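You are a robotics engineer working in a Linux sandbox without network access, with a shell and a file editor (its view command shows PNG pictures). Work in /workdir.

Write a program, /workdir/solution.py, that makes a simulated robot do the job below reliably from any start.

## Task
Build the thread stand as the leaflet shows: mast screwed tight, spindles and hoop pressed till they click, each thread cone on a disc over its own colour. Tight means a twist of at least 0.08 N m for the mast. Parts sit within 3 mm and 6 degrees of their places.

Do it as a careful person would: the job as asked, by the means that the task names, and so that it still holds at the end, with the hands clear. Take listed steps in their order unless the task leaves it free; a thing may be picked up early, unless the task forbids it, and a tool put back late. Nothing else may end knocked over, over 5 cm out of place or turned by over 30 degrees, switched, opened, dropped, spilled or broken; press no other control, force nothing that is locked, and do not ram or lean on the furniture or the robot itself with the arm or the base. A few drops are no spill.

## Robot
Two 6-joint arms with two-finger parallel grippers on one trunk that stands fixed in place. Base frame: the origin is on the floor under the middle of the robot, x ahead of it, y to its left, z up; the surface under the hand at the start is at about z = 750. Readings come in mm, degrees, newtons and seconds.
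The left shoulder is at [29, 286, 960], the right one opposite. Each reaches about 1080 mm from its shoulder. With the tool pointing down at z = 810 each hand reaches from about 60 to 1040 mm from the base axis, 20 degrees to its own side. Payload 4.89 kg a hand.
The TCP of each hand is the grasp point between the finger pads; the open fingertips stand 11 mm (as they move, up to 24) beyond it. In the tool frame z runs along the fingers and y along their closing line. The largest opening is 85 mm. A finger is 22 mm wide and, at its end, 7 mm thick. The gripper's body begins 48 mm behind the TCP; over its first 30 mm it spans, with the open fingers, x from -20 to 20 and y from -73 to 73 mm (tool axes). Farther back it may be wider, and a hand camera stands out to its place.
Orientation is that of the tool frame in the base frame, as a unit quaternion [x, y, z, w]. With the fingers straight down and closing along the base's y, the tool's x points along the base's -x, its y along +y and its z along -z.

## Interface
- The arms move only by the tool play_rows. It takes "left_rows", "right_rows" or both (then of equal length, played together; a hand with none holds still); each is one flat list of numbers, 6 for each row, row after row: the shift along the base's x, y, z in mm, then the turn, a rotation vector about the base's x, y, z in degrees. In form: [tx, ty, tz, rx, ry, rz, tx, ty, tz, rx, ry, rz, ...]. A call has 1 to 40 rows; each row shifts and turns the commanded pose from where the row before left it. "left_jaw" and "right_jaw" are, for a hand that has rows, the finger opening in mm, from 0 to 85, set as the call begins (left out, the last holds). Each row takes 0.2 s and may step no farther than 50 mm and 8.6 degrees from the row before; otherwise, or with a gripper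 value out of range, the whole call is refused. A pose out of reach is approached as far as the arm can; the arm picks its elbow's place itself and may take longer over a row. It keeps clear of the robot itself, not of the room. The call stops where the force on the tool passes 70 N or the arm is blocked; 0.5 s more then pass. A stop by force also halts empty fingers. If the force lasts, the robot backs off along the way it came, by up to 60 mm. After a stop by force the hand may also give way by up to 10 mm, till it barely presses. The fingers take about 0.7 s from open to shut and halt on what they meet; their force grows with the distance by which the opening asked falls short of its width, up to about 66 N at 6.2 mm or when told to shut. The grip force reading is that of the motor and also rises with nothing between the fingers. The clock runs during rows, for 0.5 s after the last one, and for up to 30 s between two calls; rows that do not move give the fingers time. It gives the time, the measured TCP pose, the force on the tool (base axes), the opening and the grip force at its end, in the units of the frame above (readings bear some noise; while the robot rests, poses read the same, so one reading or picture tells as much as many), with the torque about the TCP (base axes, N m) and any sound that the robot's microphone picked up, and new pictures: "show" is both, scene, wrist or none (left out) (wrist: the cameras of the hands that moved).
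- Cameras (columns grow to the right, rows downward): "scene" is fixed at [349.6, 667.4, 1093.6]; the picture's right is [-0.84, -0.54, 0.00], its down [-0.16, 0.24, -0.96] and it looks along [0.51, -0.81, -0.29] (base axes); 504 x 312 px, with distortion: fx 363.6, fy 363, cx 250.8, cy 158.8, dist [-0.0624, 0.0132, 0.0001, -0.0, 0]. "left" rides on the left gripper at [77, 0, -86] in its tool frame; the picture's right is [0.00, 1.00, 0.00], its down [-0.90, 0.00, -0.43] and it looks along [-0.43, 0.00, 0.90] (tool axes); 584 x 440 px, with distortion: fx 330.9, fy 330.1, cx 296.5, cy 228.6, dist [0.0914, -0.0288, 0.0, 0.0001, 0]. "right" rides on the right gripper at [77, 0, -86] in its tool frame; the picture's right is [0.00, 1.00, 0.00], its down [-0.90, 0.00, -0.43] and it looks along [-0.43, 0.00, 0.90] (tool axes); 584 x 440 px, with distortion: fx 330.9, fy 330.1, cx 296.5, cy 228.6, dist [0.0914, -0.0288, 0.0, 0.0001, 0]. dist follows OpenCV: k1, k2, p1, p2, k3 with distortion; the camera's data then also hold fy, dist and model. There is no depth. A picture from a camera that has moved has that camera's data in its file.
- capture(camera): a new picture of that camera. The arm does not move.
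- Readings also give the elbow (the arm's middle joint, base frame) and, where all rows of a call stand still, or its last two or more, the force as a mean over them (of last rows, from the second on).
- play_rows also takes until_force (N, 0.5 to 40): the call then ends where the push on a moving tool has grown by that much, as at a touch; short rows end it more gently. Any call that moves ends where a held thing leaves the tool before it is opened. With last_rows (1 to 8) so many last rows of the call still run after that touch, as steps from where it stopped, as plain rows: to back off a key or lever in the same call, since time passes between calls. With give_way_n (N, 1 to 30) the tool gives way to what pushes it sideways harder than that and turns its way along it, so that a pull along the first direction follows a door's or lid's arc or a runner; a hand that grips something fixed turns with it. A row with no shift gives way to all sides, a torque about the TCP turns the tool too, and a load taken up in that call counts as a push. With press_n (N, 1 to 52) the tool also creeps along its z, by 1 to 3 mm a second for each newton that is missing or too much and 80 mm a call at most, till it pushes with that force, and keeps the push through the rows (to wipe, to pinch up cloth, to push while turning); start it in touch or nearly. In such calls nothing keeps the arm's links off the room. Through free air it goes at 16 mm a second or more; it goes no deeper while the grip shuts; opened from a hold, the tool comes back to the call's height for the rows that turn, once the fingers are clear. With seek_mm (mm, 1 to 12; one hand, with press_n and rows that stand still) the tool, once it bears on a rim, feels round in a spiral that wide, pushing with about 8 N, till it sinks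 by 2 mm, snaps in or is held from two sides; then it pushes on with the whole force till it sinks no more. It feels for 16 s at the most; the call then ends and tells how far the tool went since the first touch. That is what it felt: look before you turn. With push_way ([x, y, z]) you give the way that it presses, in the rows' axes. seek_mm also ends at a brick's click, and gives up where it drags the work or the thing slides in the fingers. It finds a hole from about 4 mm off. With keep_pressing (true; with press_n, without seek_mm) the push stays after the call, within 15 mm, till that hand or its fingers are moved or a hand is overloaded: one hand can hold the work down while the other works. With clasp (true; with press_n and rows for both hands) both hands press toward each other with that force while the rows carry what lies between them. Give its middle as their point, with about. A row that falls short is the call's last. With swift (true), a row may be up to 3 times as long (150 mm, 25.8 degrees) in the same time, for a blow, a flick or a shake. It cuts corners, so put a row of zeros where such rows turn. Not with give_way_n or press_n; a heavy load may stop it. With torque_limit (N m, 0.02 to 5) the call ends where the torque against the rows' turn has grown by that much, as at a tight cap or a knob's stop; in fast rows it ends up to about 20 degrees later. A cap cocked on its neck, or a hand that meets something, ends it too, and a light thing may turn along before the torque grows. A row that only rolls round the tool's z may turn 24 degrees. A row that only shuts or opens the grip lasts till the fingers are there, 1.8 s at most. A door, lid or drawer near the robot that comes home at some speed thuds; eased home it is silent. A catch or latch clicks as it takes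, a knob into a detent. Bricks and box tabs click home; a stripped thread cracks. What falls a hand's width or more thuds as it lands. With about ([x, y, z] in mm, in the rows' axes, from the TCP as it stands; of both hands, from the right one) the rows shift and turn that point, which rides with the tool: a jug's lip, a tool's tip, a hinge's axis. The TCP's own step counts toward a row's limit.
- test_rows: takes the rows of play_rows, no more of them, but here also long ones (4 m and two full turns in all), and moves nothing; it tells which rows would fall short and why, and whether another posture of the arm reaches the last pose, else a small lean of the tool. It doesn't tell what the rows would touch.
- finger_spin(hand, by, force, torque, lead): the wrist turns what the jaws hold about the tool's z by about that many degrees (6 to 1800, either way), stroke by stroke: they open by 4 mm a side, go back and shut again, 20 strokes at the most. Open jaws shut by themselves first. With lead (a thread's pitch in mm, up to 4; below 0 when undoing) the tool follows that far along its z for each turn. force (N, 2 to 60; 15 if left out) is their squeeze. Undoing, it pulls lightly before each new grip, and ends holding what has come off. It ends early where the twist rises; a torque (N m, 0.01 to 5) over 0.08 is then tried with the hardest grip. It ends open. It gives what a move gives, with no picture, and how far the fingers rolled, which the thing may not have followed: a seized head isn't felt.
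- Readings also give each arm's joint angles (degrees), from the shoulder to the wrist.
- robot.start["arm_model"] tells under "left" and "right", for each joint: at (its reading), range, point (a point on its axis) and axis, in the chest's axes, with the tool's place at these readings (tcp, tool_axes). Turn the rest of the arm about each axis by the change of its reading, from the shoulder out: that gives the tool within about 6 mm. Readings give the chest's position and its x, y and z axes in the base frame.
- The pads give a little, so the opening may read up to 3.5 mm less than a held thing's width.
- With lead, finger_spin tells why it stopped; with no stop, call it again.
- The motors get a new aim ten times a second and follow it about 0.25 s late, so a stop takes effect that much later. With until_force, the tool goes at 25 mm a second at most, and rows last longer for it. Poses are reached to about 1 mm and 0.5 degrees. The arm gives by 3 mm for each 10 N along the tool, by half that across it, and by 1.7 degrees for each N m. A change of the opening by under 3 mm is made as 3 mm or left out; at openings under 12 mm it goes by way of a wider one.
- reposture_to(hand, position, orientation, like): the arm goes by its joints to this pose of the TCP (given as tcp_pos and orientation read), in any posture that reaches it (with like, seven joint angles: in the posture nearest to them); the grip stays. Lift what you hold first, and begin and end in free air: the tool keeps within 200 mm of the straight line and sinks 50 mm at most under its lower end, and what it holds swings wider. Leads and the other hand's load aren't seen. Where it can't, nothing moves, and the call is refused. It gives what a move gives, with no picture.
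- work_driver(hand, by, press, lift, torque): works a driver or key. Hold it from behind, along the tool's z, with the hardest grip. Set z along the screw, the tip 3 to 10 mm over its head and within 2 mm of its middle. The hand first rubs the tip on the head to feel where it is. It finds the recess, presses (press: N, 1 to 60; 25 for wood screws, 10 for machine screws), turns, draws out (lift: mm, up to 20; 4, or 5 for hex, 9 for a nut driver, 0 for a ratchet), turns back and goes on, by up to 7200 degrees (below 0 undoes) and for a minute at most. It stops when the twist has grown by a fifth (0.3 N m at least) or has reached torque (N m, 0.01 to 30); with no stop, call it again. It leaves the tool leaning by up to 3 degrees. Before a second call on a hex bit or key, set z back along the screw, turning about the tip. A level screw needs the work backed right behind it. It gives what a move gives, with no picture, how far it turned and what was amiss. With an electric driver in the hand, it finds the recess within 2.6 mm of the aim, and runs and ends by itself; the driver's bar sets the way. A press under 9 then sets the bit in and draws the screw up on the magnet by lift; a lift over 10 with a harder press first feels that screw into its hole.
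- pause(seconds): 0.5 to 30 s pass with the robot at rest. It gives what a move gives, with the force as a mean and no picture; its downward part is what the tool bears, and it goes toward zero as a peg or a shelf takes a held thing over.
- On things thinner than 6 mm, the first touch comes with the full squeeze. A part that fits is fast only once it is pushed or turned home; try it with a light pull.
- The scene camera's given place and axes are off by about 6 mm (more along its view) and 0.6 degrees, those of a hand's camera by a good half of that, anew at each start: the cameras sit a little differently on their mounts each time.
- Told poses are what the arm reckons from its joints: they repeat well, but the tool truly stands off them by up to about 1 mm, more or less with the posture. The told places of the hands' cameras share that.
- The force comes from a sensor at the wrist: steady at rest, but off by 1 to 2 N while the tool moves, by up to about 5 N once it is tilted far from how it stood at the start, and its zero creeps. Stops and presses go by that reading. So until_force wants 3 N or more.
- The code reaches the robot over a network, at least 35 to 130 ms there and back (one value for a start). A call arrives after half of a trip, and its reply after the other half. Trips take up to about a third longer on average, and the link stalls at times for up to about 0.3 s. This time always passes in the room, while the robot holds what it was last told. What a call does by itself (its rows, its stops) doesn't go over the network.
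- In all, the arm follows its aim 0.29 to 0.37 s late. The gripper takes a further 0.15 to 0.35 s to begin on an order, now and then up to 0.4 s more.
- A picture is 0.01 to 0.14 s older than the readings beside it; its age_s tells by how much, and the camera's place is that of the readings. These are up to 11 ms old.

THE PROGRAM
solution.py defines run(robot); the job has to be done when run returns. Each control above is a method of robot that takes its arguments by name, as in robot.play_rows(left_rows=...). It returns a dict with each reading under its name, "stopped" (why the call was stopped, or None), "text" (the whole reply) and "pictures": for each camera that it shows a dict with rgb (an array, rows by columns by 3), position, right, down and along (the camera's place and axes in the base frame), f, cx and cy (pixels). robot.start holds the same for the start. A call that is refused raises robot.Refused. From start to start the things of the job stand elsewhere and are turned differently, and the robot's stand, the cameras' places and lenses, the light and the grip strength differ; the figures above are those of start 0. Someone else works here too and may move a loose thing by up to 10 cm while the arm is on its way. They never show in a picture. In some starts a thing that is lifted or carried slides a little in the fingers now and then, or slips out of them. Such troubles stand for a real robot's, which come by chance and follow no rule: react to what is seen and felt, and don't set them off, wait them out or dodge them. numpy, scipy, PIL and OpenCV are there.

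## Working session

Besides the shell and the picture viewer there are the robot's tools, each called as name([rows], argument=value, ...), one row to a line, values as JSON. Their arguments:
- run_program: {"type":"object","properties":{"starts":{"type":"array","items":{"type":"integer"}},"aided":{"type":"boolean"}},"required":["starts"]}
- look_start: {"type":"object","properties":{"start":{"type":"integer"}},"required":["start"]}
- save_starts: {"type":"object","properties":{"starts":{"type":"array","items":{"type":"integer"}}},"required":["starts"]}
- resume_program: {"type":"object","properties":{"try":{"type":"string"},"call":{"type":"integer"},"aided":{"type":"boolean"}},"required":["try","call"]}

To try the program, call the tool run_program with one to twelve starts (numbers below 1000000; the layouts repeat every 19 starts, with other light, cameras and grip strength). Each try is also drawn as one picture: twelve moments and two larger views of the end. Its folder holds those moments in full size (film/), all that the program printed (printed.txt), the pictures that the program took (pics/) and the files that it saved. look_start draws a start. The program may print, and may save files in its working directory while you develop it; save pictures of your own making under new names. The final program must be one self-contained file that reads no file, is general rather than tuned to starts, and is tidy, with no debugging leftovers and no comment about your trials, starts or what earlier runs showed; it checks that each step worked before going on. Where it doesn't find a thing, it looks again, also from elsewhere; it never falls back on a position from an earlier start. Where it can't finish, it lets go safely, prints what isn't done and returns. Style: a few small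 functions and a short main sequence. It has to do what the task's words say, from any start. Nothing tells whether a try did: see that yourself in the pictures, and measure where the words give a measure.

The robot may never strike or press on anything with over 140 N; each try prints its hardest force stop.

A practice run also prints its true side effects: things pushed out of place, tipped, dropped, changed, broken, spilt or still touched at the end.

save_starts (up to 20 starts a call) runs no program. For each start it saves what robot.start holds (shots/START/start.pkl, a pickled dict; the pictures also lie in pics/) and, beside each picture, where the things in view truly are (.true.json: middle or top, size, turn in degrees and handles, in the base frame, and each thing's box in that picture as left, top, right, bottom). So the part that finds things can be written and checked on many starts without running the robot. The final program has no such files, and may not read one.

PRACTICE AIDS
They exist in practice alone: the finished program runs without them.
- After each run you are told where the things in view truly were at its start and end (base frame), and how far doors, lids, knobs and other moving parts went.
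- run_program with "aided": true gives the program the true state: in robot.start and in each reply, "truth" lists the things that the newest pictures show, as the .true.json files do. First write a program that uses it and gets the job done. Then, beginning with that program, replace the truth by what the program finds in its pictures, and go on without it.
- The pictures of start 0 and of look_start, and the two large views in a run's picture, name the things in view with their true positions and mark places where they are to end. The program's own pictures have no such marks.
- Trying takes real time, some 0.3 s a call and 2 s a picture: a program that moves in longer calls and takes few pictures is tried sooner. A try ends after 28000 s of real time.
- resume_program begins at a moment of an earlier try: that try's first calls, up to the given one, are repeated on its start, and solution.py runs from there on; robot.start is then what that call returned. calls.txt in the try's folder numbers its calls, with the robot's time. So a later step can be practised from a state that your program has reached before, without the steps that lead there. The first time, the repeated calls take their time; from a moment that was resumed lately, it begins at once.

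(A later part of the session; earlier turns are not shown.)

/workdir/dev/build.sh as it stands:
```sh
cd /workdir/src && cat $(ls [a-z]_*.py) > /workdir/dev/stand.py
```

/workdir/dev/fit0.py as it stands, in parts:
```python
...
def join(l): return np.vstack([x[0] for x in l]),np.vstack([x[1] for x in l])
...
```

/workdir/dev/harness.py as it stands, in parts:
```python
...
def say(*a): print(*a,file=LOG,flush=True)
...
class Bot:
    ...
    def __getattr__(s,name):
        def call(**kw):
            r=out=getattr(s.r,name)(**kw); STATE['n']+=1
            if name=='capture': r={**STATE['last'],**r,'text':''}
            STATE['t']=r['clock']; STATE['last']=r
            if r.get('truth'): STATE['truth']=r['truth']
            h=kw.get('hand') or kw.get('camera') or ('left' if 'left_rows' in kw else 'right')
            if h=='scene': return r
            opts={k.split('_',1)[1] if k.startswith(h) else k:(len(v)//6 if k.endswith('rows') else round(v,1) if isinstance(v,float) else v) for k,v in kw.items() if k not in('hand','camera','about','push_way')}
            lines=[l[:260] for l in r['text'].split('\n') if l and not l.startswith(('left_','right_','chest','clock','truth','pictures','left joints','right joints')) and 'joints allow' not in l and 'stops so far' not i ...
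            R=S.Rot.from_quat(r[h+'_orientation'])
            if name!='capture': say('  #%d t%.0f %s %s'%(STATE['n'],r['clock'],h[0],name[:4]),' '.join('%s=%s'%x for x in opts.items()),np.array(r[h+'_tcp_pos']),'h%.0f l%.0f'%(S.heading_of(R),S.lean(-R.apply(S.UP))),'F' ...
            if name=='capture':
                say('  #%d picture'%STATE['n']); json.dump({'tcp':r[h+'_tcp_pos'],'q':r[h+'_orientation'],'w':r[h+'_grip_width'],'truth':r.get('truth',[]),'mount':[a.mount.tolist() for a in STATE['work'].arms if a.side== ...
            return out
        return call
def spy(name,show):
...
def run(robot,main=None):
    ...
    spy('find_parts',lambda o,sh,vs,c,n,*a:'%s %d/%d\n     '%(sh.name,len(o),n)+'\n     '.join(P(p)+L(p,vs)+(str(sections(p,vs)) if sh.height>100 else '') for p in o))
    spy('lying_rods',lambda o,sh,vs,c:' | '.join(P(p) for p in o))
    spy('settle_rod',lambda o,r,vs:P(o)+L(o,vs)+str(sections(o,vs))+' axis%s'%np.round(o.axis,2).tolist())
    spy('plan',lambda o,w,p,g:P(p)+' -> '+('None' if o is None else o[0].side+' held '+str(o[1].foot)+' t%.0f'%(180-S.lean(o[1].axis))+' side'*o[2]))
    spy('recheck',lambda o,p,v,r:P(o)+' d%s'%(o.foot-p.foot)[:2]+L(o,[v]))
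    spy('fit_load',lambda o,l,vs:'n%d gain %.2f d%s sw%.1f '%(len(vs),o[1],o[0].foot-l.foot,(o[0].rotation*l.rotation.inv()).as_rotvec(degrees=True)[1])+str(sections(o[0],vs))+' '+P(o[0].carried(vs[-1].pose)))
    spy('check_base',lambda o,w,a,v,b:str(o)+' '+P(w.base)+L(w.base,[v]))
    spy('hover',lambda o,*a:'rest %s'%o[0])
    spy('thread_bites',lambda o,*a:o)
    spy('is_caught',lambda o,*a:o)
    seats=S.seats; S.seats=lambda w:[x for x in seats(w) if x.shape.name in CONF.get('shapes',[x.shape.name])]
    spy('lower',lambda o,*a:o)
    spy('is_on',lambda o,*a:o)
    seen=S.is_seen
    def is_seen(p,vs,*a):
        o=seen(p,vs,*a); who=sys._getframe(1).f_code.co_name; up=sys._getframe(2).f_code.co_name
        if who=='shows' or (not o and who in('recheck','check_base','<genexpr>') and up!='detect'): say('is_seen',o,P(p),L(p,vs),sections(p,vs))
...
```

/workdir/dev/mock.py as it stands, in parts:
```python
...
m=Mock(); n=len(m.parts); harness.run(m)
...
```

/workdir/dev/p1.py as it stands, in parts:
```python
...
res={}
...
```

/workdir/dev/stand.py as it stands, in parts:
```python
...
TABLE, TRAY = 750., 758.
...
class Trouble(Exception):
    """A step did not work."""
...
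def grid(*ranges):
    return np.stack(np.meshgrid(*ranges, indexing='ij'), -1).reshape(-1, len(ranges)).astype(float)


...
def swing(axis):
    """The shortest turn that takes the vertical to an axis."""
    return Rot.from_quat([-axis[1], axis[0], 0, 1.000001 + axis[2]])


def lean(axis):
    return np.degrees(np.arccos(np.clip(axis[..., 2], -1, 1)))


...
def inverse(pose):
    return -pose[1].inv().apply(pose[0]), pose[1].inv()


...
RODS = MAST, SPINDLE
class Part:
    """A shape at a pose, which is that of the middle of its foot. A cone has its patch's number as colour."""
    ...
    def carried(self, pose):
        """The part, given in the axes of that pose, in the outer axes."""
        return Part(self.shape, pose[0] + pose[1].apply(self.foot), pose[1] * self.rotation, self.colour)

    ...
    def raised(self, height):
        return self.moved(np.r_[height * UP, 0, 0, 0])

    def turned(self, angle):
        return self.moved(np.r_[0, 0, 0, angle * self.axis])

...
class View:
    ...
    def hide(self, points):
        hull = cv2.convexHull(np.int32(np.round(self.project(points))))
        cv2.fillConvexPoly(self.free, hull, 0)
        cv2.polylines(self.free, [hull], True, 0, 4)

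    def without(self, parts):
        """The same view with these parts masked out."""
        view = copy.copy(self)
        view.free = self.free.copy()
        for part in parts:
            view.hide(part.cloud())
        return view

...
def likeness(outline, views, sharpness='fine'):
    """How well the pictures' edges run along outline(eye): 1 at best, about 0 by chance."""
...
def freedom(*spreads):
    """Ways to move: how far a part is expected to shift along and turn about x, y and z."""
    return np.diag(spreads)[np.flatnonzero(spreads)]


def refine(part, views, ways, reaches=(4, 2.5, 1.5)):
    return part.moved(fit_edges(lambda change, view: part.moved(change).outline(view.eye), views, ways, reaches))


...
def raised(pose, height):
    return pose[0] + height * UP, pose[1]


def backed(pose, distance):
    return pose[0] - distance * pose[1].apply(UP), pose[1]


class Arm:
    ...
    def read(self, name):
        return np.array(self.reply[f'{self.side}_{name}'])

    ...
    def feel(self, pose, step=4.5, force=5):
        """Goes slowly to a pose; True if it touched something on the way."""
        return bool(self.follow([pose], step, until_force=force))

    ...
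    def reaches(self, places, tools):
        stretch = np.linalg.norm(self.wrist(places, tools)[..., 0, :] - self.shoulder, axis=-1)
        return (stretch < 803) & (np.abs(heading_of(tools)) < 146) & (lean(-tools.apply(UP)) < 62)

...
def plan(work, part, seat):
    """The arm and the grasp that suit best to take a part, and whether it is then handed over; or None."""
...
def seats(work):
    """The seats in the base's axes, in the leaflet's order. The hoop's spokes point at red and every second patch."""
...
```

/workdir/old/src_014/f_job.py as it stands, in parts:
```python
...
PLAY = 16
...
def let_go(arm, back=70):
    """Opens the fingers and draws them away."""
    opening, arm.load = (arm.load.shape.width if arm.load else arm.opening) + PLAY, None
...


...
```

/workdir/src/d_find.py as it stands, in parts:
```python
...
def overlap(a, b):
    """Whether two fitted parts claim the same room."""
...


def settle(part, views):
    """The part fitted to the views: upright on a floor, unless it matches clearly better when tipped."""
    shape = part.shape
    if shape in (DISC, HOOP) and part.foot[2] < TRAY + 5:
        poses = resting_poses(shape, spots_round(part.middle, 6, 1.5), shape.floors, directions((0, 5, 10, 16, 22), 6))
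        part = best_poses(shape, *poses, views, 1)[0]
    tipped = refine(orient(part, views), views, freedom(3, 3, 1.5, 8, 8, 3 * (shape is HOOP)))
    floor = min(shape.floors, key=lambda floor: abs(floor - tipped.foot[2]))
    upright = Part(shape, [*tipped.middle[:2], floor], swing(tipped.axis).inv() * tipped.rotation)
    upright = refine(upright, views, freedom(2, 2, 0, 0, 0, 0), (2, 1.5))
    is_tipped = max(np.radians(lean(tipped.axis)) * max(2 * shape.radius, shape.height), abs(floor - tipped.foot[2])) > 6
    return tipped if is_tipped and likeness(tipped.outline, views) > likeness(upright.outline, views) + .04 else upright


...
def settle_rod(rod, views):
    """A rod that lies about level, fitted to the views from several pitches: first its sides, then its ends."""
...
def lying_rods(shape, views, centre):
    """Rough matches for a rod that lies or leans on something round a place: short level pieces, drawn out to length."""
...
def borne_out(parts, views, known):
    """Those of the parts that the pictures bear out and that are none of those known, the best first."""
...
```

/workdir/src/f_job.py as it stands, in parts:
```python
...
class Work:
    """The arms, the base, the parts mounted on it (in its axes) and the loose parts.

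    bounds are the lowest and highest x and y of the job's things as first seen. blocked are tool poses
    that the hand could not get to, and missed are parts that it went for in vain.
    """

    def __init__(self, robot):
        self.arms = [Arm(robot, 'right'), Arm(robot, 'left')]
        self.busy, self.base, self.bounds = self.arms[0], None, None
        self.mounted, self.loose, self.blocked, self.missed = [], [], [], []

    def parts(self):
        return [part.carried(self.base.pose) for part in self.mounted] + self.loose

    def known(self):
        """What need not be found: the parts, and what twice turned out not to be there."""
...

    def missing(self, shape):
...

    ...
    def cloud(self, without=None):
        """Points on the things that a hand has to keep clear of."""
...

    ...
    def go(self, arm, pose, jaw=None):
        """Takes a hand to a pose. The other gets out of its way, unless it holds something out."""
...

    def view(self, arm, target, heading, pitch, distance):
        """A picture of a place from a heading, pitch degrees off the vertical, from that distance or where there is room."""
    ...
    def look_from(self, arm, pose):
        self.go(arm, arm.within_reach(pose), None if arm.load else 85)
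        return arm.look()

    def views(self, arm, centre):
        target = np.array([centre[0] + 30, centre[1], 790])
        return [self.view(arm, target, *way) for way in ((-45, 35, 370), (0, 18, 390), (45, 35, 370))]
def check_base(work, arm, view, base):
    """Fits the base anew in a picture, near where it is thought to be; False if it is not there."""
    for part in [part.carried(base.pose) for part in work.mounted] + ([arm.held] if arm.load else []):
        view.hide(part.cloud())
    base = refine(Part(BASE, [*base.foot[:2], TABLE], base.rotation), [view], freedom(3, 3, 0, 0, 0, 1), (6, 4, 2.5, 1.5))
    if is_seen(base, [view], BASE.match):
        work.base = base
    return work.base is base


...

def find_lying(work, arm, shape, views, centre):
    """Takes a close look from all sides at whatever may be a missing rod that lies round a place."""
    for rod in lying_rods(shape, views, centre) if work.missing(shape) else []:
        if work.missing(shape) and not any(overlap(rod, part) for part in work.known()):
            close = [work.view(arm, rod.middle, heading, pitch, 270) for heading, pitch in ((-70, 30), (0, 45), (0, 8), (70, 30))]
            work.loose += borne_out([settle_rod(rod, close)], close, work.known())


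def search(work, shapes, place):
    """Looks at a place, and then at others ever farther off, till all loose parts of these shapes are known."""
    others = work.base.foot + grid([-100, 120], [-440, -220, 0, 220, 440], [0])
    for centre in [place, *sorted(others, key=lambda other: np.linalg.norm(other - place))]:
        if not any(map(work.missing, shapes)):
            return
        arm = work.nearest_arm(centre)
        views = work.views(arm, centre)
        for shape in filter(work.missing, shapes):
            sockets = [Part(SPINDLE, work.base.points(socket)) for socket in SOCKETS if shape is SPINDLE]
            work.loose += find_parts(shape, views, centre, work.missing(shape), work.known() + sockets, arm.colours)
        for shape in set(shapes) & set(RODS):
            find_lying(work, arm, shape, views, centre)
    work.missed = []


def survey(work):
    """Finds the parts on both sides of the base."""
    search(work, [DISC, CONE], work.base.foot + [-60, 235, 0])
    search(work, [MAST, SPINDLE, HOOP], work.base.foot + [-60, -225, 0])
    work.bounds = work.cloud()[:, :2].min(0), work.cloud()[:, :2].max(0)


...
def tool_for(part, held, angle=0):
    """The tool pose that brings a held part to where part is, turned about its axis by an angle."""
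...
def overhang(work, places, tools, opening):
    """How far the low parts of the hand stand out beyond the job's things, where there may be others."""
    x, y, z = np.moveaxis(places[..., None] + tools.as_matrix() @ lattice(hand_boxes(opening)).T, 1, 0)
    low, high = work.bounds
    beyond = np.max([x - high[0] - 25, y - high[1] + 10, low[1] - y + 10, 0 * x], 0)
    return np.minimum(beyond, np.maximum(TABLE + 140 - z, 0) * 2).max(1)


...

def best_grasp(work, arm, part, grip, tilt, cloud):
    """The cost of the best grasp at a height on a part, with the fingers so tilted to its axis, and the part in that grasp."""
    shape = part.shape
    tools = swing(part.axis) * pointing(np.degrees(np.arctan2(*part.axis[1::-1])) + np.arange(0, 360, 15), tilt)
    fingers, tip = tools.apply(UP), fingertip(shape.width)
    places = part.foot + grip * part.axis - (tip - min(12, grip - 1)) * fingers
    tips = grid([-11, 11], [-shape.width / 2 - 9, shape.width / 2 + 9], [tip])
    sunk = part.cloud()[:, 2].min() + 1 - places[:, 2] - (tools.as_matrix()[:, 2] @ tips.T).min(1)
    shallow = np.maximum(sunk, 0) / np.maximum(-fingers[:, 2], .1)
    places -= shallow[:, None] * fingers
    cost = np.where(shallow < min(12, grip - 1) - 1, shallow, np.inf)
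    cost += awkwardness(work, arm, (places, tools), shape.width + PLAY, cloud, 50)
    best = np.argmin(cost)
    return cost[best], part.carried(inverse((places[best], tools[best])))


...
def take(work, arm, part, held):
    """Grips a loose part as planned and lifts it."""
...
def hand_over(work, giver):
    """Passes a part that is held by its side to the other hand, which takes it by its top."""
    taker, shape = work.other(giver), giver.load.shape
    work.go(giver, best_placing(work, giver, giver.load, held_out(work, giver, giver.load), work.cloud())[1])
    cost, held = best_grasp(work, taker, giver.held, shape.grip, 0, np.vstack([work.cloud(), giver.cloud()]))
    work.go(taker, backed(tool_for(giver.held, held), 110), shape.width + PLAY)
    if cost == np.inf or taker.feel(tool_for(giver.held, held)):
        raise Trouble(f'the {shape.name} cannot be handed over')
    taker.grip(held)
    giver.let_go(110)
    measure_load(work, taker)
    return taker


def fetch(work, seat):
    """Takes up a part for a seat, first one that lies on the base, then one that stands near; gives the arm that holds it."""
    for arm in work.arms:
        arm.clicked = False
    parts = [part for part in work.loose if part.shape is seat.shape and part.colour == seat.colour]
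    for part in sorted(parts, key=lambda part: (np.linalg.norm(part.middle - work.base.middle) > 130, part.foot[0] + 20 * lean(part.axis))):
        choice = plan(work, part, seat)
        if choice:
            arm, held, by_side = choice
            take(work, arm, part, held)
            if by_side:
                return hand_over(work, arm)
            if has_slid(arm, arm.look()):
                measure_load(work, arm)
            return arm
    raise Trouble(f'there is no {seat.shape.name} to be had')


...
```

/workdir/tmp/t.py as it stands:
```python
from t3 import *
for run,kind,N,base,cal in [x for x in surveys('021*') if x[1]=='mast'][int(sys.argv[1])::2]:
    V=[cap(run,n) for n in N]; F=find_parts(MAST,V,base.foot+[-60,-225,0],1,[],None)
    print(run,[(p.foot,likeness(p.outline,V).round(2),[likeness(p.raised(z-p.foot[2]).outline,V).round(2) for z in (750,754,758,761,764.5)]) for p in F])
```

```bash
cd /workdir; python3 - <<'E'
s=open('src/d_find.py').read()
s=s.replace("""    floor = min(shape.floors, key=lambda floor: abs(floor - tipped.foot[2]))
    upright = Part(shape, [*tipped.middle[:2], floor], swing(tipped.axis).inv() * tipped.rotation)
    upright = refine(upright, views, freedom(2, 2, 0, 0, 0, 0), (2, 1.5))
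    is_tipped = max(np.radians(lean(tipped.axis)) * max(2 * shape.radius, shape.height), abs(floor - tipped.foot[2])) > 6
""","""    uprights = [Part(shape, [*tipped.middle[:2], floor], swing(tipped.axis).inv() * tipped.rotation) for floor in shape.floors]
    uprights = [refine(upright, views, freedom(2, 2, 0, 0, 0, 0), (2, 1.5)) for upright in uprights]
    upright = max(uprights, key=lambda upright: likeness(upright.outline, views))
    is_tipped = max(np.radians(lean(tipped.axis)) * max(2 * shape.radius, shape.height), abs(upright.foot - tipped.foot)[2]) > 6
""")
open('src/d_find.py','w').write(s)
s=open('src/f_job.py').read()
a=s.index('def find_lying'); b=s.index('def search')
s=s[:a]+'''def find_lying(work, arm, shape, views, centre):
    """Takes a close look from all sides at whatever may be a missing rod that lies round a place."""
    tall = [part for part in work.parts() if part.shape.height > 50 and lean(part.axis) < 45]
    for rod in lying_rods(shape, [view.without(tall) for view in views], centre) if work.missing(shape) else []:
        if work.missing(shape) and not any(overlap(rod, part) for part in work.known()):
            close = [work.view(arm, rod.middle, *way, 270).without(tall) for way in ((-70, 30), (0, 45), (0, 8), (70, 30))]
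            work.loose += borne_out([settle_rod(rod, close)], close, work.known())


'''+s[b:]
s=s.replace("""    for part in [part.carried(base.pose) for part in work.mounted] + ([arm.held] if arm.load else []):
        view.hide(part.cloud())
""","""    view = view.without([part.carried(base.pose) for part in work.mounted] + ([arm.held] if arm.load else []))
""")
s=s.replace("def best_grasp(work, arm, part, grip, tilt, cloud):","def best_grasp(work, arm, part, grip, tilt, cloud, play=PLAY):")
s=s.replace("(places, tools), shape.width + PLAY, cloud, 50)","(places, tools), shape.width + play, cloud, 50)")
s=s.replace("""    cost, held = best_grasp(work, taker, giver.held, shape.grip, 0, np.vstack([work.cloud(), giver.cloud()]))
    work.go(taker, backed(tool_for(giver.held, held), 110), shape.width + PLAY)
""","""    for play in (2.5 * PLAY, 1.7 * PLAY, PLAY):
        cost, held = best_grasp(work, taker, giver.held, shape.grip, 0, np.vstack([work.cloud(), giver.cloud()]), play)
        if cost < np.inf:
            break
    work.go(taker, backed(tool_for(giver.held, held), 110), shape.width + play)
""")
open('src/f_job.py','w').write(s)
E
sh dev/build.sh; cat dev/p1.py; for k in 0 1; do RUNS='021*' dev/py dev/t3.py $k disc hoop mast cone spindle > tmp/o$k.txt 2>&1 & done; wait; cut -c1-220 tmp/o0.txt tmp/o1.txt
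```

```text
"""feasibility of taking parts that lie on the base"""
from tv import *
import pickle
class R: pass
R.start=pickle.load(open('/workdir/shots/0/start.pkl','rb'))
rng=np.random.default_rng(0); sh={'spindle':SPINDLE,'cone':CONE,'disc':DISC,'mast':MAST}[sys.argv[1]]
from scipy.spatial import cKDTree
res={}
for trial in range(int(sys.argv[2])):
    w=Work(R); w.base=Part(BASE,[750,rng.uniform(-40,40),750],spin(rng.uniform(0,60))); w.bounds=np.array([480,-380]),np.array([900,380]); k=int(rng.integers(0,6))
    w.mounted=[] if sh is MAST else [Part(MAST,28*UP)]+[Part(SPINDLE,s+16*UP) for s in (SOCKETS[:k] if sh is SPINDLE else SOCKETS)]
    if sh in(DISC,CONE): w.mounted+=[Part(DISC,s+31*UP) for s in (SOCKETS[:k] if sh is DISC else SOCKETS)]
    if sh is CONE: w.mounted+=[Part(CONE,s+41*UP) for s in SOCKETS[:k]]
    seat=Part(sh,SOCKETS[k]*(sh is not MAST)+{MAST:28,SPINDLE:16,DISC:31,CONE:41}[sh]*UP)
    cl=w.cloud(); cl=cl[cl[:,2]>766]
    for _ in range(5000):
        ax=level(rng.uniform(0,360)) if sh is not DISC else UP; r=130*np.sqrt(rng.uniform()); m=w.base.foot+r*level(rng.uniform(0,360))+(PLATE+(5 if sh is DISC else 6 if sh is SPINDLE else sh.radius))*UP
        p=Part(sh,m-ax*sh.height/2,swing(ax)); l=cl-p.foot; h=l@ax; d=np.linalg.norm(l-h[:,None]*ax,axis=1)
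        if not ((d<np.interp(h,*sh.profile.T,left=-9,right=-9)+2)).any(): break
    w.loose=[p]; c=plan(w,p,seat); key=None if c is None else ('side' if c[2] else 'top')+'%.0f'%(180-lean(c[1].axis))
    res.setdefault(key,[]).append((k,int(r)))
for k,v in res.items(): print(k,len(v),v if k is None else '')
start76 0  disc 6 m0.82 cone 6 m0.70 8s
start78 2  disc 6 m0.83 cone 6 m0.60 [e[1.1 0.7 0.8] l95 true93 m0.60] 11s
start80 4  disc 6 m0.83 [e[0.4 1.4 0.1] l17 true15 m0.86] cone 6 m0.66 8s
start82 6  disc 6 m0.85 cone 6 m0.71 8s
start84 8  disc 6 m0.82 cone 6 m0.64 7s
start86 10  disc 6 m0.78 cone 6 m0.68 7s
start88 12  disc 6 m0.75 cone 6 m0.56 8s
start90 14  disc 6 m0.80 cone 6 m0.69 7s
start92 16  disc 6 m0.82 cone 6 m0.72 7s
start94 18  disc 6 m0.81 [e[-0.9 -0.9  0.1] l22 true21 m0.86] cone 6 m0.68 7s
start76 0  mast 1 m0.43 r0.56 spindle 6 m0.33 r0.24 hoop 1 m0.65 9s
start78 2  mast 1 m0.46 r0.48 spindle 6 m0.41 r0.20 hoop 1 m0.74 8s
start80 4  mast 1 m0.49 r0.55 spindle 6 m0.38 r0.30 hoop 1 m0.78 8s
start82 6  mast 1 m0.45 r0.45 spindle 6 m0.45 r0.27 hoop 1 m0.80 8s
start84 8  mast 1 m0.41 r0.35 spindle 6 m0.36 r0.30 hoop 1 m0.74 8s
start86 10  mast 1 m0.52 r0.52 spindle 6 m0.41 r0.22 hoop 1 m0.82 8s
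start88 12  mast 1 m0.38 r0.18 spindle 6 m0.32 r0.24 hoop 1 m0.77 8s
start90 14  mast 1 m0.41 r0.35 spindle 6 m0.35 r0.15 hoop 1 m0.71 8s
start92 16  mast 1 m0.38 r0.52 spindle 6 m0.38 r0.26 hoop 1 m0.66 8s
start94 18  mast 1 m0.42 r0.45 spindle 6 m0.33 r0.30 hoop 1 m0.77 8s
```

```bash
cd /workdir; (dev/py dev/p1.py spindle 60 > tmp/o0.txt 2>&1; dev/py dev/p1.py mast 20 >> tmp/o0.txt 2>&1) & (dev/py dev/p1.py disc 60 > tmp/o1.txt 2>&1; dev/py dev/p1.py cone 30 >> tmp/o1.txt 2>&1); wait; cat tmp/o0.txt; echo; cat tmp/o1.txt
```

```text
side90 40 
None 12 [(0, 21), (5, 63), (0, 39), (5, 78), (2, 88), (5, 83), (1, 110), (3, 33), (3, 57), (4, 81), (5, 88), (0, 75)]
side105 4 
side75 4 
side90 20 

top0 11 
top8 36 
top16 3 
None 10 [(1, 63), (0, 39), (3, 85), (2, 61), (5, 36), (4, 38), (0, 73), (4, 90), (3, 74), (3, 39)]
side90 27 
top35 1 
side105 1 
side75 1 
```

```bash
cd /workdir; python3 - <<'E'
s=open('dev/p1.py').read()
s=s.replace("    res.setdefault(key","""    if c is None:
        out='k%d r%d'%(k,r)
        cloud=w.cloud(without=p); b0=w.base
        def anyg(p,play,grips,tilts):
            cloud=w.cloud(without=p)
            return [(g,t) for g in grips for t in tilts if any(best_grasp(w,a,p,g,s*t,cloud,play)[0]<np.inf for a in w.arms for s in (1,-1))]
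        G,T=((34,46,28),(90,75,105,118)) if sh is SPINDLE else ((6,),(0,8,16,25,35,45))
        out+=' same:%d'%len(anyg(p,16,G,T))+' play8:%d'%len(anyg(p,8,G,T))
        if sh is SPINDLE: out+=' wide:%s'%anyg(p,10,(6,22,60,76,92),(90,65,115,45))[:4]
        else: out+=' wide:%s'%anyg(p,8,(6,),(30,40,55,60))[:4]
        for a in (90,180,270):
            w.base=b0.turned(a); q=p.carried(inverse(b0.pose)).carried(w.base.pose); w.loose=[q]; out+=' t%d:%d'%(a,plan(w,q,seat) is not None)
        print(out,flush=True)
    res.setdefault(key""")
open('tmp/t.py','w').write(s)
E
dev/py tmp/t.py spindle 60 > tmp/o0.txt 2>&1 & dev/py tmp/t.py disc 60 > tmp/o1.txt 2>&1; wait; grep ^k tmp/o0.txt; echo; grep ^k tmp/o1.txt
```

```text
k0 r21 same:0 play8:0 wide:[(76, 65), (92, 90), (92, 65)] t90:0 t180:0 t270:0
k5 r63 same:0 play8:0 wide:[] t90:0 t180:0 t270:0
k0 r39 same:0 play8:0 wide:[(6, 90), (6, 115), (60, 90)] t90:0 t180:0 t270:0
k5 r78 same:0 play8:0 wide:[(6, 90), (92, 90)] t90:0 t180:0 t270:0
k2 r88 same:0 play8:1 wide:[(6, 90), (6, 65), (22, 115), (76, 90)] t90:0 t180:0 t270:0
k5 r83 same:0 play8:0 wide:[(60, 65), (76, 90), (76, 65), (92, 90)] t90:0 t180:0 t270:0
k1 r110 same:0 play8:0 wide:[(22, 90), (60, 90), (76, 90), (92, 90)] t90:1 t180:1 t270:1
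k3 r33 same:0 play8:1 wide:[(60, 90)] t90:0 t180:0 t270:0
k3 r57 same:0 play8:0 wide:[(76, 90), (76, 65), (92, 65)] t90:0 t180:0 t270:0
k4 r81 same:0 play8:0 wide:[(6, 90), (76, 115), (92, 90)] t90:0 t180:0 t270:0
k5 r88 same:0 play8:0 wide:[(76, 65), (92, 90), (92, 65)] t90:0 t180:0 t270:0
k0 r75 same:0 play8:0 wide:[(6, 90), (6, 65), (6, 115), (22, 115)] t90:0 t180:0 t270:0

k1 r63 same:0 play8:0 wide:[] t90:0 t180:0 t270:0
k0 r39 same:0 play8:0 wide:[] t90:0 t180:0 t270:0
k3 r85 same:0 play8:0 wide:[] t90:1 t180:1 t270:1
k2 r61 same:0 play8:0 wide:[] t90:0 t180:0 t270:0
k5 r36 same:0 play8:0 wide:[] t90:0 t180:0 t270:0
k4 r38 same:0 play8:0 wide:[] t90:0 t180:0 t270:0
k0 r73 same:0 play8:0 wide:[] t90:0 t180:0 t270:0
k4 r90 same:0 play8:0 wide:[] t90:1 t180:1 t270:1
k3 r74 same:0 play8:0 wide:[] t90:0 t180:0 t270:0
k3 r39 same:0 play8:0 wide:[] t90:0 t180:0 t270:0
```

```bash
cd /workdir; python3 - <<'E'
s=open('tmp/t.py').read()
a=s.index("        G,T="); b=s.index("        print(out")
s=s[:a]+"""        for pl in (16,12): out+=' p%d:%s'%(pl,anyg(p,pl,(-1,60,72,84,96),(90,65,115))[:4])
"""+s[b:]
open('tmp/t2.py','w').write(s)
E
dev/py tmp/t2.py spindle 60 | grep ^k
```

```text
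k0 r21 p16:[(84, 65), (96, 90), (96, 65)] p12:[(84, 65), (96, 90), (96, 65)]
k5 r63 p16:[(84, 65), (96, 65)] p12:[(84, 65), (96, 65)]
k0 r39 p16:[(60, 90)] p12:[(60, 90)]
k5 r78 p16:[(84, 90), (96, 90)] p12:[(84, 90), (96, 90)]
k2 r88 p16:[(72, 90), (72, 65), (84, 90), (84, 115)] p12:[(72, 90), (72, 65), (72, 115), (84, 90)]
k5 r83 p16:[(60, 65), (72, 65), (84, 90), (84, 65)] p12:[(60, 65), (72, 65), (84, 90), (84, 65)]
k1 r110 p16:[(60, 90), (72, 90), (84, 90), (96, 90)] p12:[(60, 90), (72, 90), (84, 90), (96, 90)]
k3 r33 p16:[(60, 90)] p12:[(60, 90)]
k3 r57 p16:[(72, 65), (84, 90), (96, 65)] p12:[(72, 65), (84, 90), (96, 65)]
k4 r81 p16:[(84, 115), (96, 90)] p12:[(96, 90)]
k5 r88 p16:[(72, 90), (72, 65), (84, 90), (84, 65)] p12:[(72, 90), (72, 65), (84, 90), (96, 90)]
k0 r75 p16:[(72, 90), (72, 115), (84, 90), (84, 115)] p12:[(72, 90), (72, 115), (84, 115)]
```

```bash
cd /workdir; python3 - <<'E'
s=open('src/f_job.py').read()
s=s.replace("""    bounds are the lowest and highest x and y of the job's things as first seen. blocked are tool poses
    that the hand could not get to, and missed are parts that it went for in vain.
""","""    layout holds x and y of points on the job's things as first seen. blocked are tool poses that the
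    hand could not get to, and missed are parts that it went for in vain.
""")
s=s.replace("self.busy, self.base, self.bounds = ","self.busy, self.base, self.layout = ")
s=s.replace("    work.bounds = work.cloud()[:, :2].min(0), work.cloud()[:, :2].max(0)\n","    work.layout = work.cloud()[:, :2]\n")
s=s.replace("    low, high = work.bounds\n","    low, high = work.layout.min(0), work.layout.max(0)\n")
s=s.replace('''def fetch(work, seat):''','''def lay_aside(work, rod):
    """Lifts a rod out of a tight place by its upper half and lays it down where there is most room."""
    cloud, ways = work.cloud(without=rod), grid(rod.shape.height * np.array([.6, .7, .82, .94]), [90, -90, 65, -65, 115, -115])
    options = [(*best_grasp(work, arm, rod, *way, cloud), arm) for arm in work.arms for way in ways]
    cost, held, arm = min(options, key=lambda option: option[0])
    if cost == np.inf:
        return
    take(work, arm, rod, held)
    spots = grid(*(np.arange(low + 60, high - 60, 15) for low, high in zip(work.layout.min(0), work.layout.max(0))))
    room = np.linalg.norm(spots[:, None] - np.vstack([work.layout, cloud[:, :2]]), axis=2).min(1)
    places = np.c_[spots, np.full(len(spots), TABLE + 50)] + arm.pose[0] - arm.held.middle
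    pose = places[np.argmax(room * arm.reaches(places, Rot.concatenate([arm.pose[1]] * len(places))))], arm.pose[1]
    work.go(arm, pose)
    arm.feel(raised(pose, -50))
    arm.let_go()
    raise Trouble(f'the {rod.shape.name} had to be laid aside')


def fetch(work, seat):''')
s=s.replace("""            return arm
    raise Trouble(f'there is no""","""            return arm
        if part.shape in RODS and lean(part.axis) > 45:
            lay_aside(work, part)
    raise Trouble(f'there is no""")
open('src/f_job.py','w').write(s)
s=open('dev/p1.py').read().replace("w.bounds=np.array([480,-380]),np.array([900,380])","w.layout=np.array([[480,-380],[900,380]])"); open('dev/p1.py','w').write(s)
E
grep -n bounds src/*.py dev/mock.py dev/harness.py; sh dev/build.sh; sed -n 1,200p dev/mock.py | cut -c1-220
```

```text
"""dev only: a kinematic stand-in for the robot, to catch plain errors offline. usage: mock.py layout [drop-at-nth-carry] [seed]"""
import sys,os,json,pickle,glob; sys.path.insert(0,'/workdir/dev')
lay=int(sys.argv[1]); DROP=int(sys.argv[2]) if len(sys.argv)>2 else -1; SEED=int(sys.argv[3]) if len(sys.argv)>3 else 0
os.makedirs('/workdir/tmp/m%d_%d_%d'%(lay,DROP,SEED),exist_ok=True); os.chdir('/workdir/tmp/m%d_%d_%d'%(lay,DROP,SEED))
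import numpy as np, cv2, harness; cv2.setNumThreads(1)
from stand import *
rng=np.random.default_rng(SEED)
NAMES=['green','cream','red','blue','purple','yellow']; COL=[(45,110,55),(200,190,165),(165,40,40),(35,80,165),(100,45,135),(190,160,35)]
class Mock:
    class Refused(Exception): pass
    def __init__(s):
        st=pickle.load(open('/workdir/shots/%d/start.pkl'%lay,'rb')); T={}
        for f in glob.glob('/workdir/shots/%d/pics/*.true.json'%lay):
            d=json.load(open(f)); d=d if isinstance(d,list) else [v for v in d.values() if isinstance(v,list)][0]
            for t in d: T[t['name'],tuple(t['centre'])]=t
        s.parts=[]
        for t in T.values():
            c=np.array(t['centre'])
            if 'base' in t['name']: s.base=Part(BASE,[*c[:2],750],spin(t['yaw']))
            elif 'spindle' in t['name']: s.parts+=[Part(SPINDLE,[c[0]+d,c[1],762]) for d in (0,55)]
            else:
                sh=DISC if 'disc' in t['name'] else CONE; ax=UP
                if t['tilt']: ax=turn(t['tilt']*level((185. if t['tilt']>80 else 170. if sh is CONE or c[1]>250 else 0.)+(180 if t['tilt']>80 else 0))).apply(UP)
                s.parts.append(Part(sh,c-ax*sh.height/2,swing(ax),None if sh is DISC else NAMES.index(t['name'].split()[0])))
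        m=np.mean([p.foot for p in s.parts if p.shape is SPINDLE],0); l=np.median([p.foot for p in s.parts if p.shape in(DISC,CONE)],0)
        s.parts+=[Part(MAST,[m[0]+92.5,m[1],758]),Part(HOOP,[m[0]-150+rng.uniform(-20,20),m[1]+rng.uniform(-80,85),758],spin(rng.uniform(0,120)))]
        s.trays=[(m[0]-200,m[0]+125,m[1]-95,m[1]+95),(l[0]-150,l[0]+150,l[1]-100,l[1]+100)]
        s.p={h:np.array(st[h+'_tcp_pos'],float) for h in('left','right')}; s.R={h:Rot.from_quat(st[h+'_orientation']) for h in s.p}; s.w={h:85. for h in s.p}; s.ask=dict(s.w)
        s.held={h:None for h in s.p}; s.t=0; s.on=[]; s.carries=0; s.st=st; s.minroom=99
        s.start={**st,**s.reply()}; s.arm={h:Arm(s,h) for h in s.p}
    def all(s): return s.parts+[p.carried(s.base.pose) for p in s.on]+[p.carried((s.p[h],s.R[h])) for h,p in s.held.items() if p and p.shape is not BASE]
    def reply(s,stopped=None,text=''):
        r={'clock':s.t,'stopped':stopped,'text':text+('stopped: '+stopped if stopped else '')}
        for h in s.p: r.update({h+'_tcp_pos':s.p[h].round(1).tolist(),h+'_orientation':s.R[h].as_quat().tolist(),h+'_ft_force':[0,0,0],h+'_moment':[0,0,0],h+'_grip_width':s.w[h],h+'_finger_force':50. if s.held[h] else 0}
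        return r
    def seat(s,p):
        l=p.carried(inverse(s.base.pose)); z={MAST:36,HOOP:199.5,SPINDLE:22,DISC:31,CONE:41}.get(p.shape)
        for c in ([np.zeros(3)] if p.shape in(MAST,HOOP) else SOCKETS):
            if np.hypot(*(l.foot-c)[:2])<2.5 and lean(l.axis)<8: return Part(p.shape,c+z*UP,spin(heading_of(l.rotation*pointing(0))),p.colour)
    def floor(s,p):
        return 764.5 if np.hypot(*(p.middle-s.base.foot)[:2])<100 else 758 if any(a<p.middle[0]<b and c<p.middle[1]<d for a,b,c,d in s.trays) else 750
    def jaw(s,h,w):
        pose=s.p[h],s.R[h]; s.ask[h]=w
        if s.held[h] and w>s.w[h]:
            p=s.held[h].carried(pose); s.held[h]=None
            if any(s.held.values()): pass
            elif p.shape is BASE: s.base=Part(BASE,[*p.foot[:2],750],spin(heading_of(p.rotation*pointing(0))))
            elif s.seat(p): s.on.append(s.seat(p))
            else: s.parts.append(p.moved(np.r_[0,0,s.floor(p)-p.cloud()[:,2].min(),0,0,0]) if p.shape is not SPINDLE or lean(p.axis)>20 else p); harness.say('MOCK set down',harness.P(p))
        elif not s.held[h] and w<s.w[h]:
            for p in s.parts+[s.base]+[q.carried((s.p[k],s.R[k])) for k,q in s.held.items() if q]:
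                l=p.carried(inverse(pose)); q=l.points(np.outer(np.arange(15 if p is s.base else 0,p.shape.height+.1),UP))
                ok=(np.abs(q[:,0])<11)&(np.abs(q[:,1])<s.w[h]/2)&(q[:,2]<fingertip(p.shape.width))&(q[:,2]>-12)
                if ok.sum()>2 and w<p.shape.width<s.w[h]:
                    s.held[h]=l.moved(np.r_[0,-q[ok,1].mean(),0,0,0,0]); s.w[h]=float(p.shape.width)
                    if p is not s.base: s.parts=[x for x in s.parts if x is not p]; s.carries+=1; s.dropat=rng.uniform(1,6)+s.t if s.carries==DROP else 1e9
                    return
        if not s.held[h]: s.w[h]=w
    def play_rows(s,seek_mm=None,until_force=None,press_n=None,about=None,push_way=None,torque_limit=None,**kw):
        h='left' if 'left_rows' in kw else 'right'; rows=np.reshape(kw[h+'_rows'],(-1,6))
        if len(rows)>40 or np.linalg.norm(rows[:,:3],axis=1).max()>50 or np.linalg.norm(rows[:,3:],axis=1).max()>8.6: raise s.Refused('rows')
        if h+'_jaw' in kw: s.jaw(h,kw[h+'_jaw'])
        s.t+=.5
        if press_n: return s.reply(text='heard: snap' if press_n>20 else '')
        if until_force and s.w[h]==0 and not s.held[h]: return s.reply('touch')
        a=None if about is None else s.R[h].inv().apply(about)
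        for r in rows:
            s.t+=.2; R=turn(r[3:])*s.R[h]; p=s.p[h]+r[:3]
            if a is not None: p=p+s.R[h].apply(a)-R.apply(a)
            st=np.linalg.norm(s.arm[h].wrist(p,R)[0]-s.arm[h].shoulder)
            if st>815: return s.reply('out of reach')
            c=s.held[h] and s.held[h].carried((p,R))
            if c and c.shape is not BASE and until_force:
                low=(s.seat(c).foot[2]+750-c.foot[2]) if s.seat(c) else s.floor(c)-c.cloud()[:,2].min()
                if r[2]<0 and low>0: s.p[h]=p+low*UP; return s.reply('touch')
                if r[2]>0 and c.shape is MAST and s.seat(c): return s.reply('touch')
            s.p[h],s.R[h]=p,R
            if c and c.shape is BASE: s.base=c
            if c and c.shape is not BASE and s.t>s.dropat and not s.seat(c):
                s.held[h]=None; s.w[h]=s.ask[h]; ax=UP if c.shape in(DISC,HOOP) else level(rng.uniform(0,360))
                q=Part(c.shape,c.middle-ax*c.shape.height/2+[*rng.normal(0,25,2),0],swing(ax),c.colour); q=q.moved(np.r_[0,0,s.floor(q)-q.cloud()[:,2].min(),0,0,0]); s.parts.append(q)
                harness.say('MOCK dropped',harness.P(q),q.axis); return s.reply('the held thing left the tool')
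            cl=np.vstack([x.cloud() for x in s.parts+[q.carried(s.base.pose) for q in s.on]])
            room=s.arm[h].room(p[None],Rot.concatenate([R]),s.w[h],cl)[0]
            if room<1.5 and s.w[h]>0: harness.say('MOCK room',room)
        return s.reply()
    def finger_spin(s,hand,**kw):
        s.on=[p if p.shape is not MAST else Part(MAST,28*UP) for p in s.on]; s.w[hand]=24.; return s.reply('the twist at the wrist rose to the torque asked for')
    def capture(s,camera):
        h=camera; R=s.R[h]; al=unit(np.array([-.43,0,.903])); ax=R.apply([[0,1,0],np.cross(al,[0,1,0]),al]); eye=s.p[h]+R.apply([77,0,-86])
        im=np.zeros((880,1168,3),np.uint8); im[:]=(125,120,140)
        def poly(P,c):
            q=(P-eye)@ax.T
            if q[:,2].min()>10: cv2.fillConvexPoly(im,cv2.convexHull(np.int32(((q[:,:2]/q[:,2:]*331+[292,220]+.5)*2-.5)*16)),c,cv2.LINE_8,4)
        for a,b,c,d in s.trays:
            for x,y in grid(np.linspace(a,b,6)[:-1],np.linspace(c,d,6)[:-1]): poly(grid([x,x+(b-a)/5],[y,y+(d-c)/5],[758]),(160,125,80))
        def solid(p,cols):
            pr=p.shape.profile; segs=list(enumerate(zip(pr,pr[1:]))); hh=(eye-p.foot)@p.axis
            for k,((z0,r0),(z1,r1)) in sorted(segs,key=lambda e:-abs((e[1][0][0]+e[1][1][0])/2-hh)):
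                if z1-z0<.5: continue
                A,B=(p.points(circle(z*UP,r,48)[0]) for z,r in((z0,r0),(z1,r1))); c=np.array(cols[min(k,len(cols)-1)],float)
                poly(np.vstack([A,B]),(c*.8).tolist()); poly(B if hh>z1 else A if hh<z0 else A[:1],c.tolist())
                if p.shape is BASE and k==0:
                    for (P,_),c in zip(PATCHES,COL): poly(p.points(P),c)
            if p.shape in(DISC,CONE) and hh>p.shape.height: poly(p.points(circle(p.shape.height*UP,4.7,24)[0]),(10,10,10))
        solid(s.base,[(60,66,72),0,(150,150,150)])
        for p in sorted(s.all(),key=lambda p:(p.shape is not DISC,-np.linalg.norm(p.middle-eye))):
            if p.shape is HOOP:
                I,O=(p.points(circle(4.2*UP,r,48)[0]) for r in(62.2,65.4))
                for k in range(48): poly(np.array([I[k],I[k-1],O[k],O[k-1]]),(190,190,190))
                for a in(0.,120.,240.): poly(p.points(spin(a).apply(grid([10,63],[-1.8,1.8],[4.2]))),(190,190,190))
            solid(p,{DISC:[(45,45,48)],HOOP:[(45,45,48)],CONE:[(200,200,200),0,COL[p.colour or 0],COL[p.colour or 0],(200,200,200)]}.get(p.shape,[(115,110,105)]))
        for b in hand_boxes(s.w[h])[:8]: poly(s.p[h]+R.apply(lattice([b])),(30,30,30))
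        im=np.clip(cv2.resize(im,(584,440),interpolation=cv2.INTER_AREA)+rng.normal(0,2,(440,584,3)),0,255).astype(np.uint8)
        if os.environ.get('PICS'): cv2.imwrite('%03d.png'%(harness.STATE['n']+1),im[:,:,::-1])
        return {'pictures':{h:dict(rgb=im,position=eye+ax.T@[1,-2,4],right=ax[0],down=ax[1],along=ax[2],f=331,fy=331,cx=292,cy=220,dist=np.zeros(5))}}
m=Mock(); n=len(m.parts); harness.run(m)
ok=len(m.on)==20 and all(np.linalg.norm(p.foot[:2]-SOCKETS[p.colour][:2])<1 for p in m.on if p.shape is CONE)
print('layout',lay,DROP,SEED,'parts',n,'mounted',len(m.on),'OK' if ok else 'FAIL','sim %.0f'%m.t,'tight',sum('MOCK room' in l for l in open('log.txt')))
```

```bash
cd /workdir; python3 - <<'E'
s=open('dev/harness.py').read()
s=s.replace("""        return o
    S.is_seen=is_seen""","""        if who=='shows' and p.shape in(S.DISC,S.CONE):
            w=STATE['work']; E=[x.carried(w.base.pose) for x in seats(w) if x.shape is p.shape and not any(np.linalg.norm(x.foot-m.foot)<1 for m in w.mounted)]
            say('EMPTY',p.shape.name,len(vs),'true %.2f'%S.likeness(p.outline,vs),' '.join('%.2f'%S.likeness(S.refine(x,vs,S.freedom(1,1,1,1,1,0)).outline,vs) for x in E))
        return o
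    S.is_seen=is_seen""")
s=s.replace("    spy('thread_bites'","    spy('is_real',lambda o,p,vs:'%s'%o if 0 else 1/0) if 0 else None\n    spy('thread_bites'")
open('dev/harness.py','w').write(s)
E
echo '{}' > dev/conf.json; (timeout 550 dev/py dev/mock.py 3 3 1 2>&1 | tail -8) & (timeout 550 dev/py dev/mock.py 11 1 2 2>&1 | tail -8); wait
```

```text
t243 Trouble: the fingers did not get hold of the mast.
t484 Trouble: there is no mast to be had.
t543 Trouble: the fingers did not get hold of the mast.
t568 Trouble: the fingers did not get hold of the mast.
t805 Trouble: there is no mast to be had.
t863 Trouble: the fingers did not get hold of the mast.
t863 Not mounted: mast, spindle, spindle, spindle, spindle, spindle, spindle, disc, disc, disc, disc, disc, disc, cone, cone, cone, cone, cone, cone, hoop.
layout 3 3 1 parts 20 mounted 1 FAIL sim 871 tight 164
t298 Trouble: the fingers did not get hold of the mast.
t323 Trouble: the fingers did not get hold of the mast.
t577 Trouble: there is no mast to be had.
t679 Trouble: the fingers did not get hold of the mast.
t704 Trouble: the fingers did not get hold of the mast.
t958 Trouble: there is no mast to be had.
t958 Not mounted: mast, spindle, spindle, spindle, spindle, spindle, spindle, disc, disc, disc, disc, disc, disc, cone, cone, cone, cone, cone, cone, hoop.
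layout 11 1 2 parts 20 mounted 1 FAIL sim 965 tight 82
```

```bash
cd /workdir; grep -v picture tmp/m3_3_1/log.txt | grep -n -B14 -m1 "did not get hold" | cut -c1-180; grep -A1 "find_parts mast" tmp/m3_3_1/log.txt | head -3; grep MOCK tmp/m3_3_1/log.txt | head -3
```

```text
117-plan mast[672.2 -95.0 758.0] l0 h0 -> right held [  0.0  -0.0 138.4] t0 
118-  #103 t212 r play rows=14 jaw=31.6 [672.2 -94.9 966.4] h-2 l0 F [0 0 0] Mz 0 w 31.600000381469727 0 
119-recheck mast[671.8 -95.0 758.0] l0 h0 d[-0.4  0.0] m0.26 
120-MOCK room 0.0
121-MOCK room 0.0
122-MOCK room 0.0
123-MOCK room 0.0
124-MOCK room 0.0
125-MOCK room 0.0
126-MOCK room 0.0
127-MOCK room 0.0
128-  #105 t217 r play until_force=5 rows=20 [671.8 -95.0 896.5] h-2 l0 F [0 0 0] Mz 0 w 31.600000381469727 0 
129-recheck mast[671.6 -94.9 758.0] l0 h0 d[-0.2  0.0] m0.43 
130-  #107 t218 r play rows=6 jaw=0.0 [671.8 -95.0 896.5] h-2 l0 F [0 0 0] Mz 0 w 0.0 0 
131:PRINT Trouble: the fingers did not get hold of the mast.
find_parts mast 1/1
     mast[ 884.7 -300.0  758.0] l0 h0 m0.77[0.72, 0.57, 0.78] (2.1s)
--
MOCK room 0.0
MOCK room 0.0
MOCK room 0.0
```

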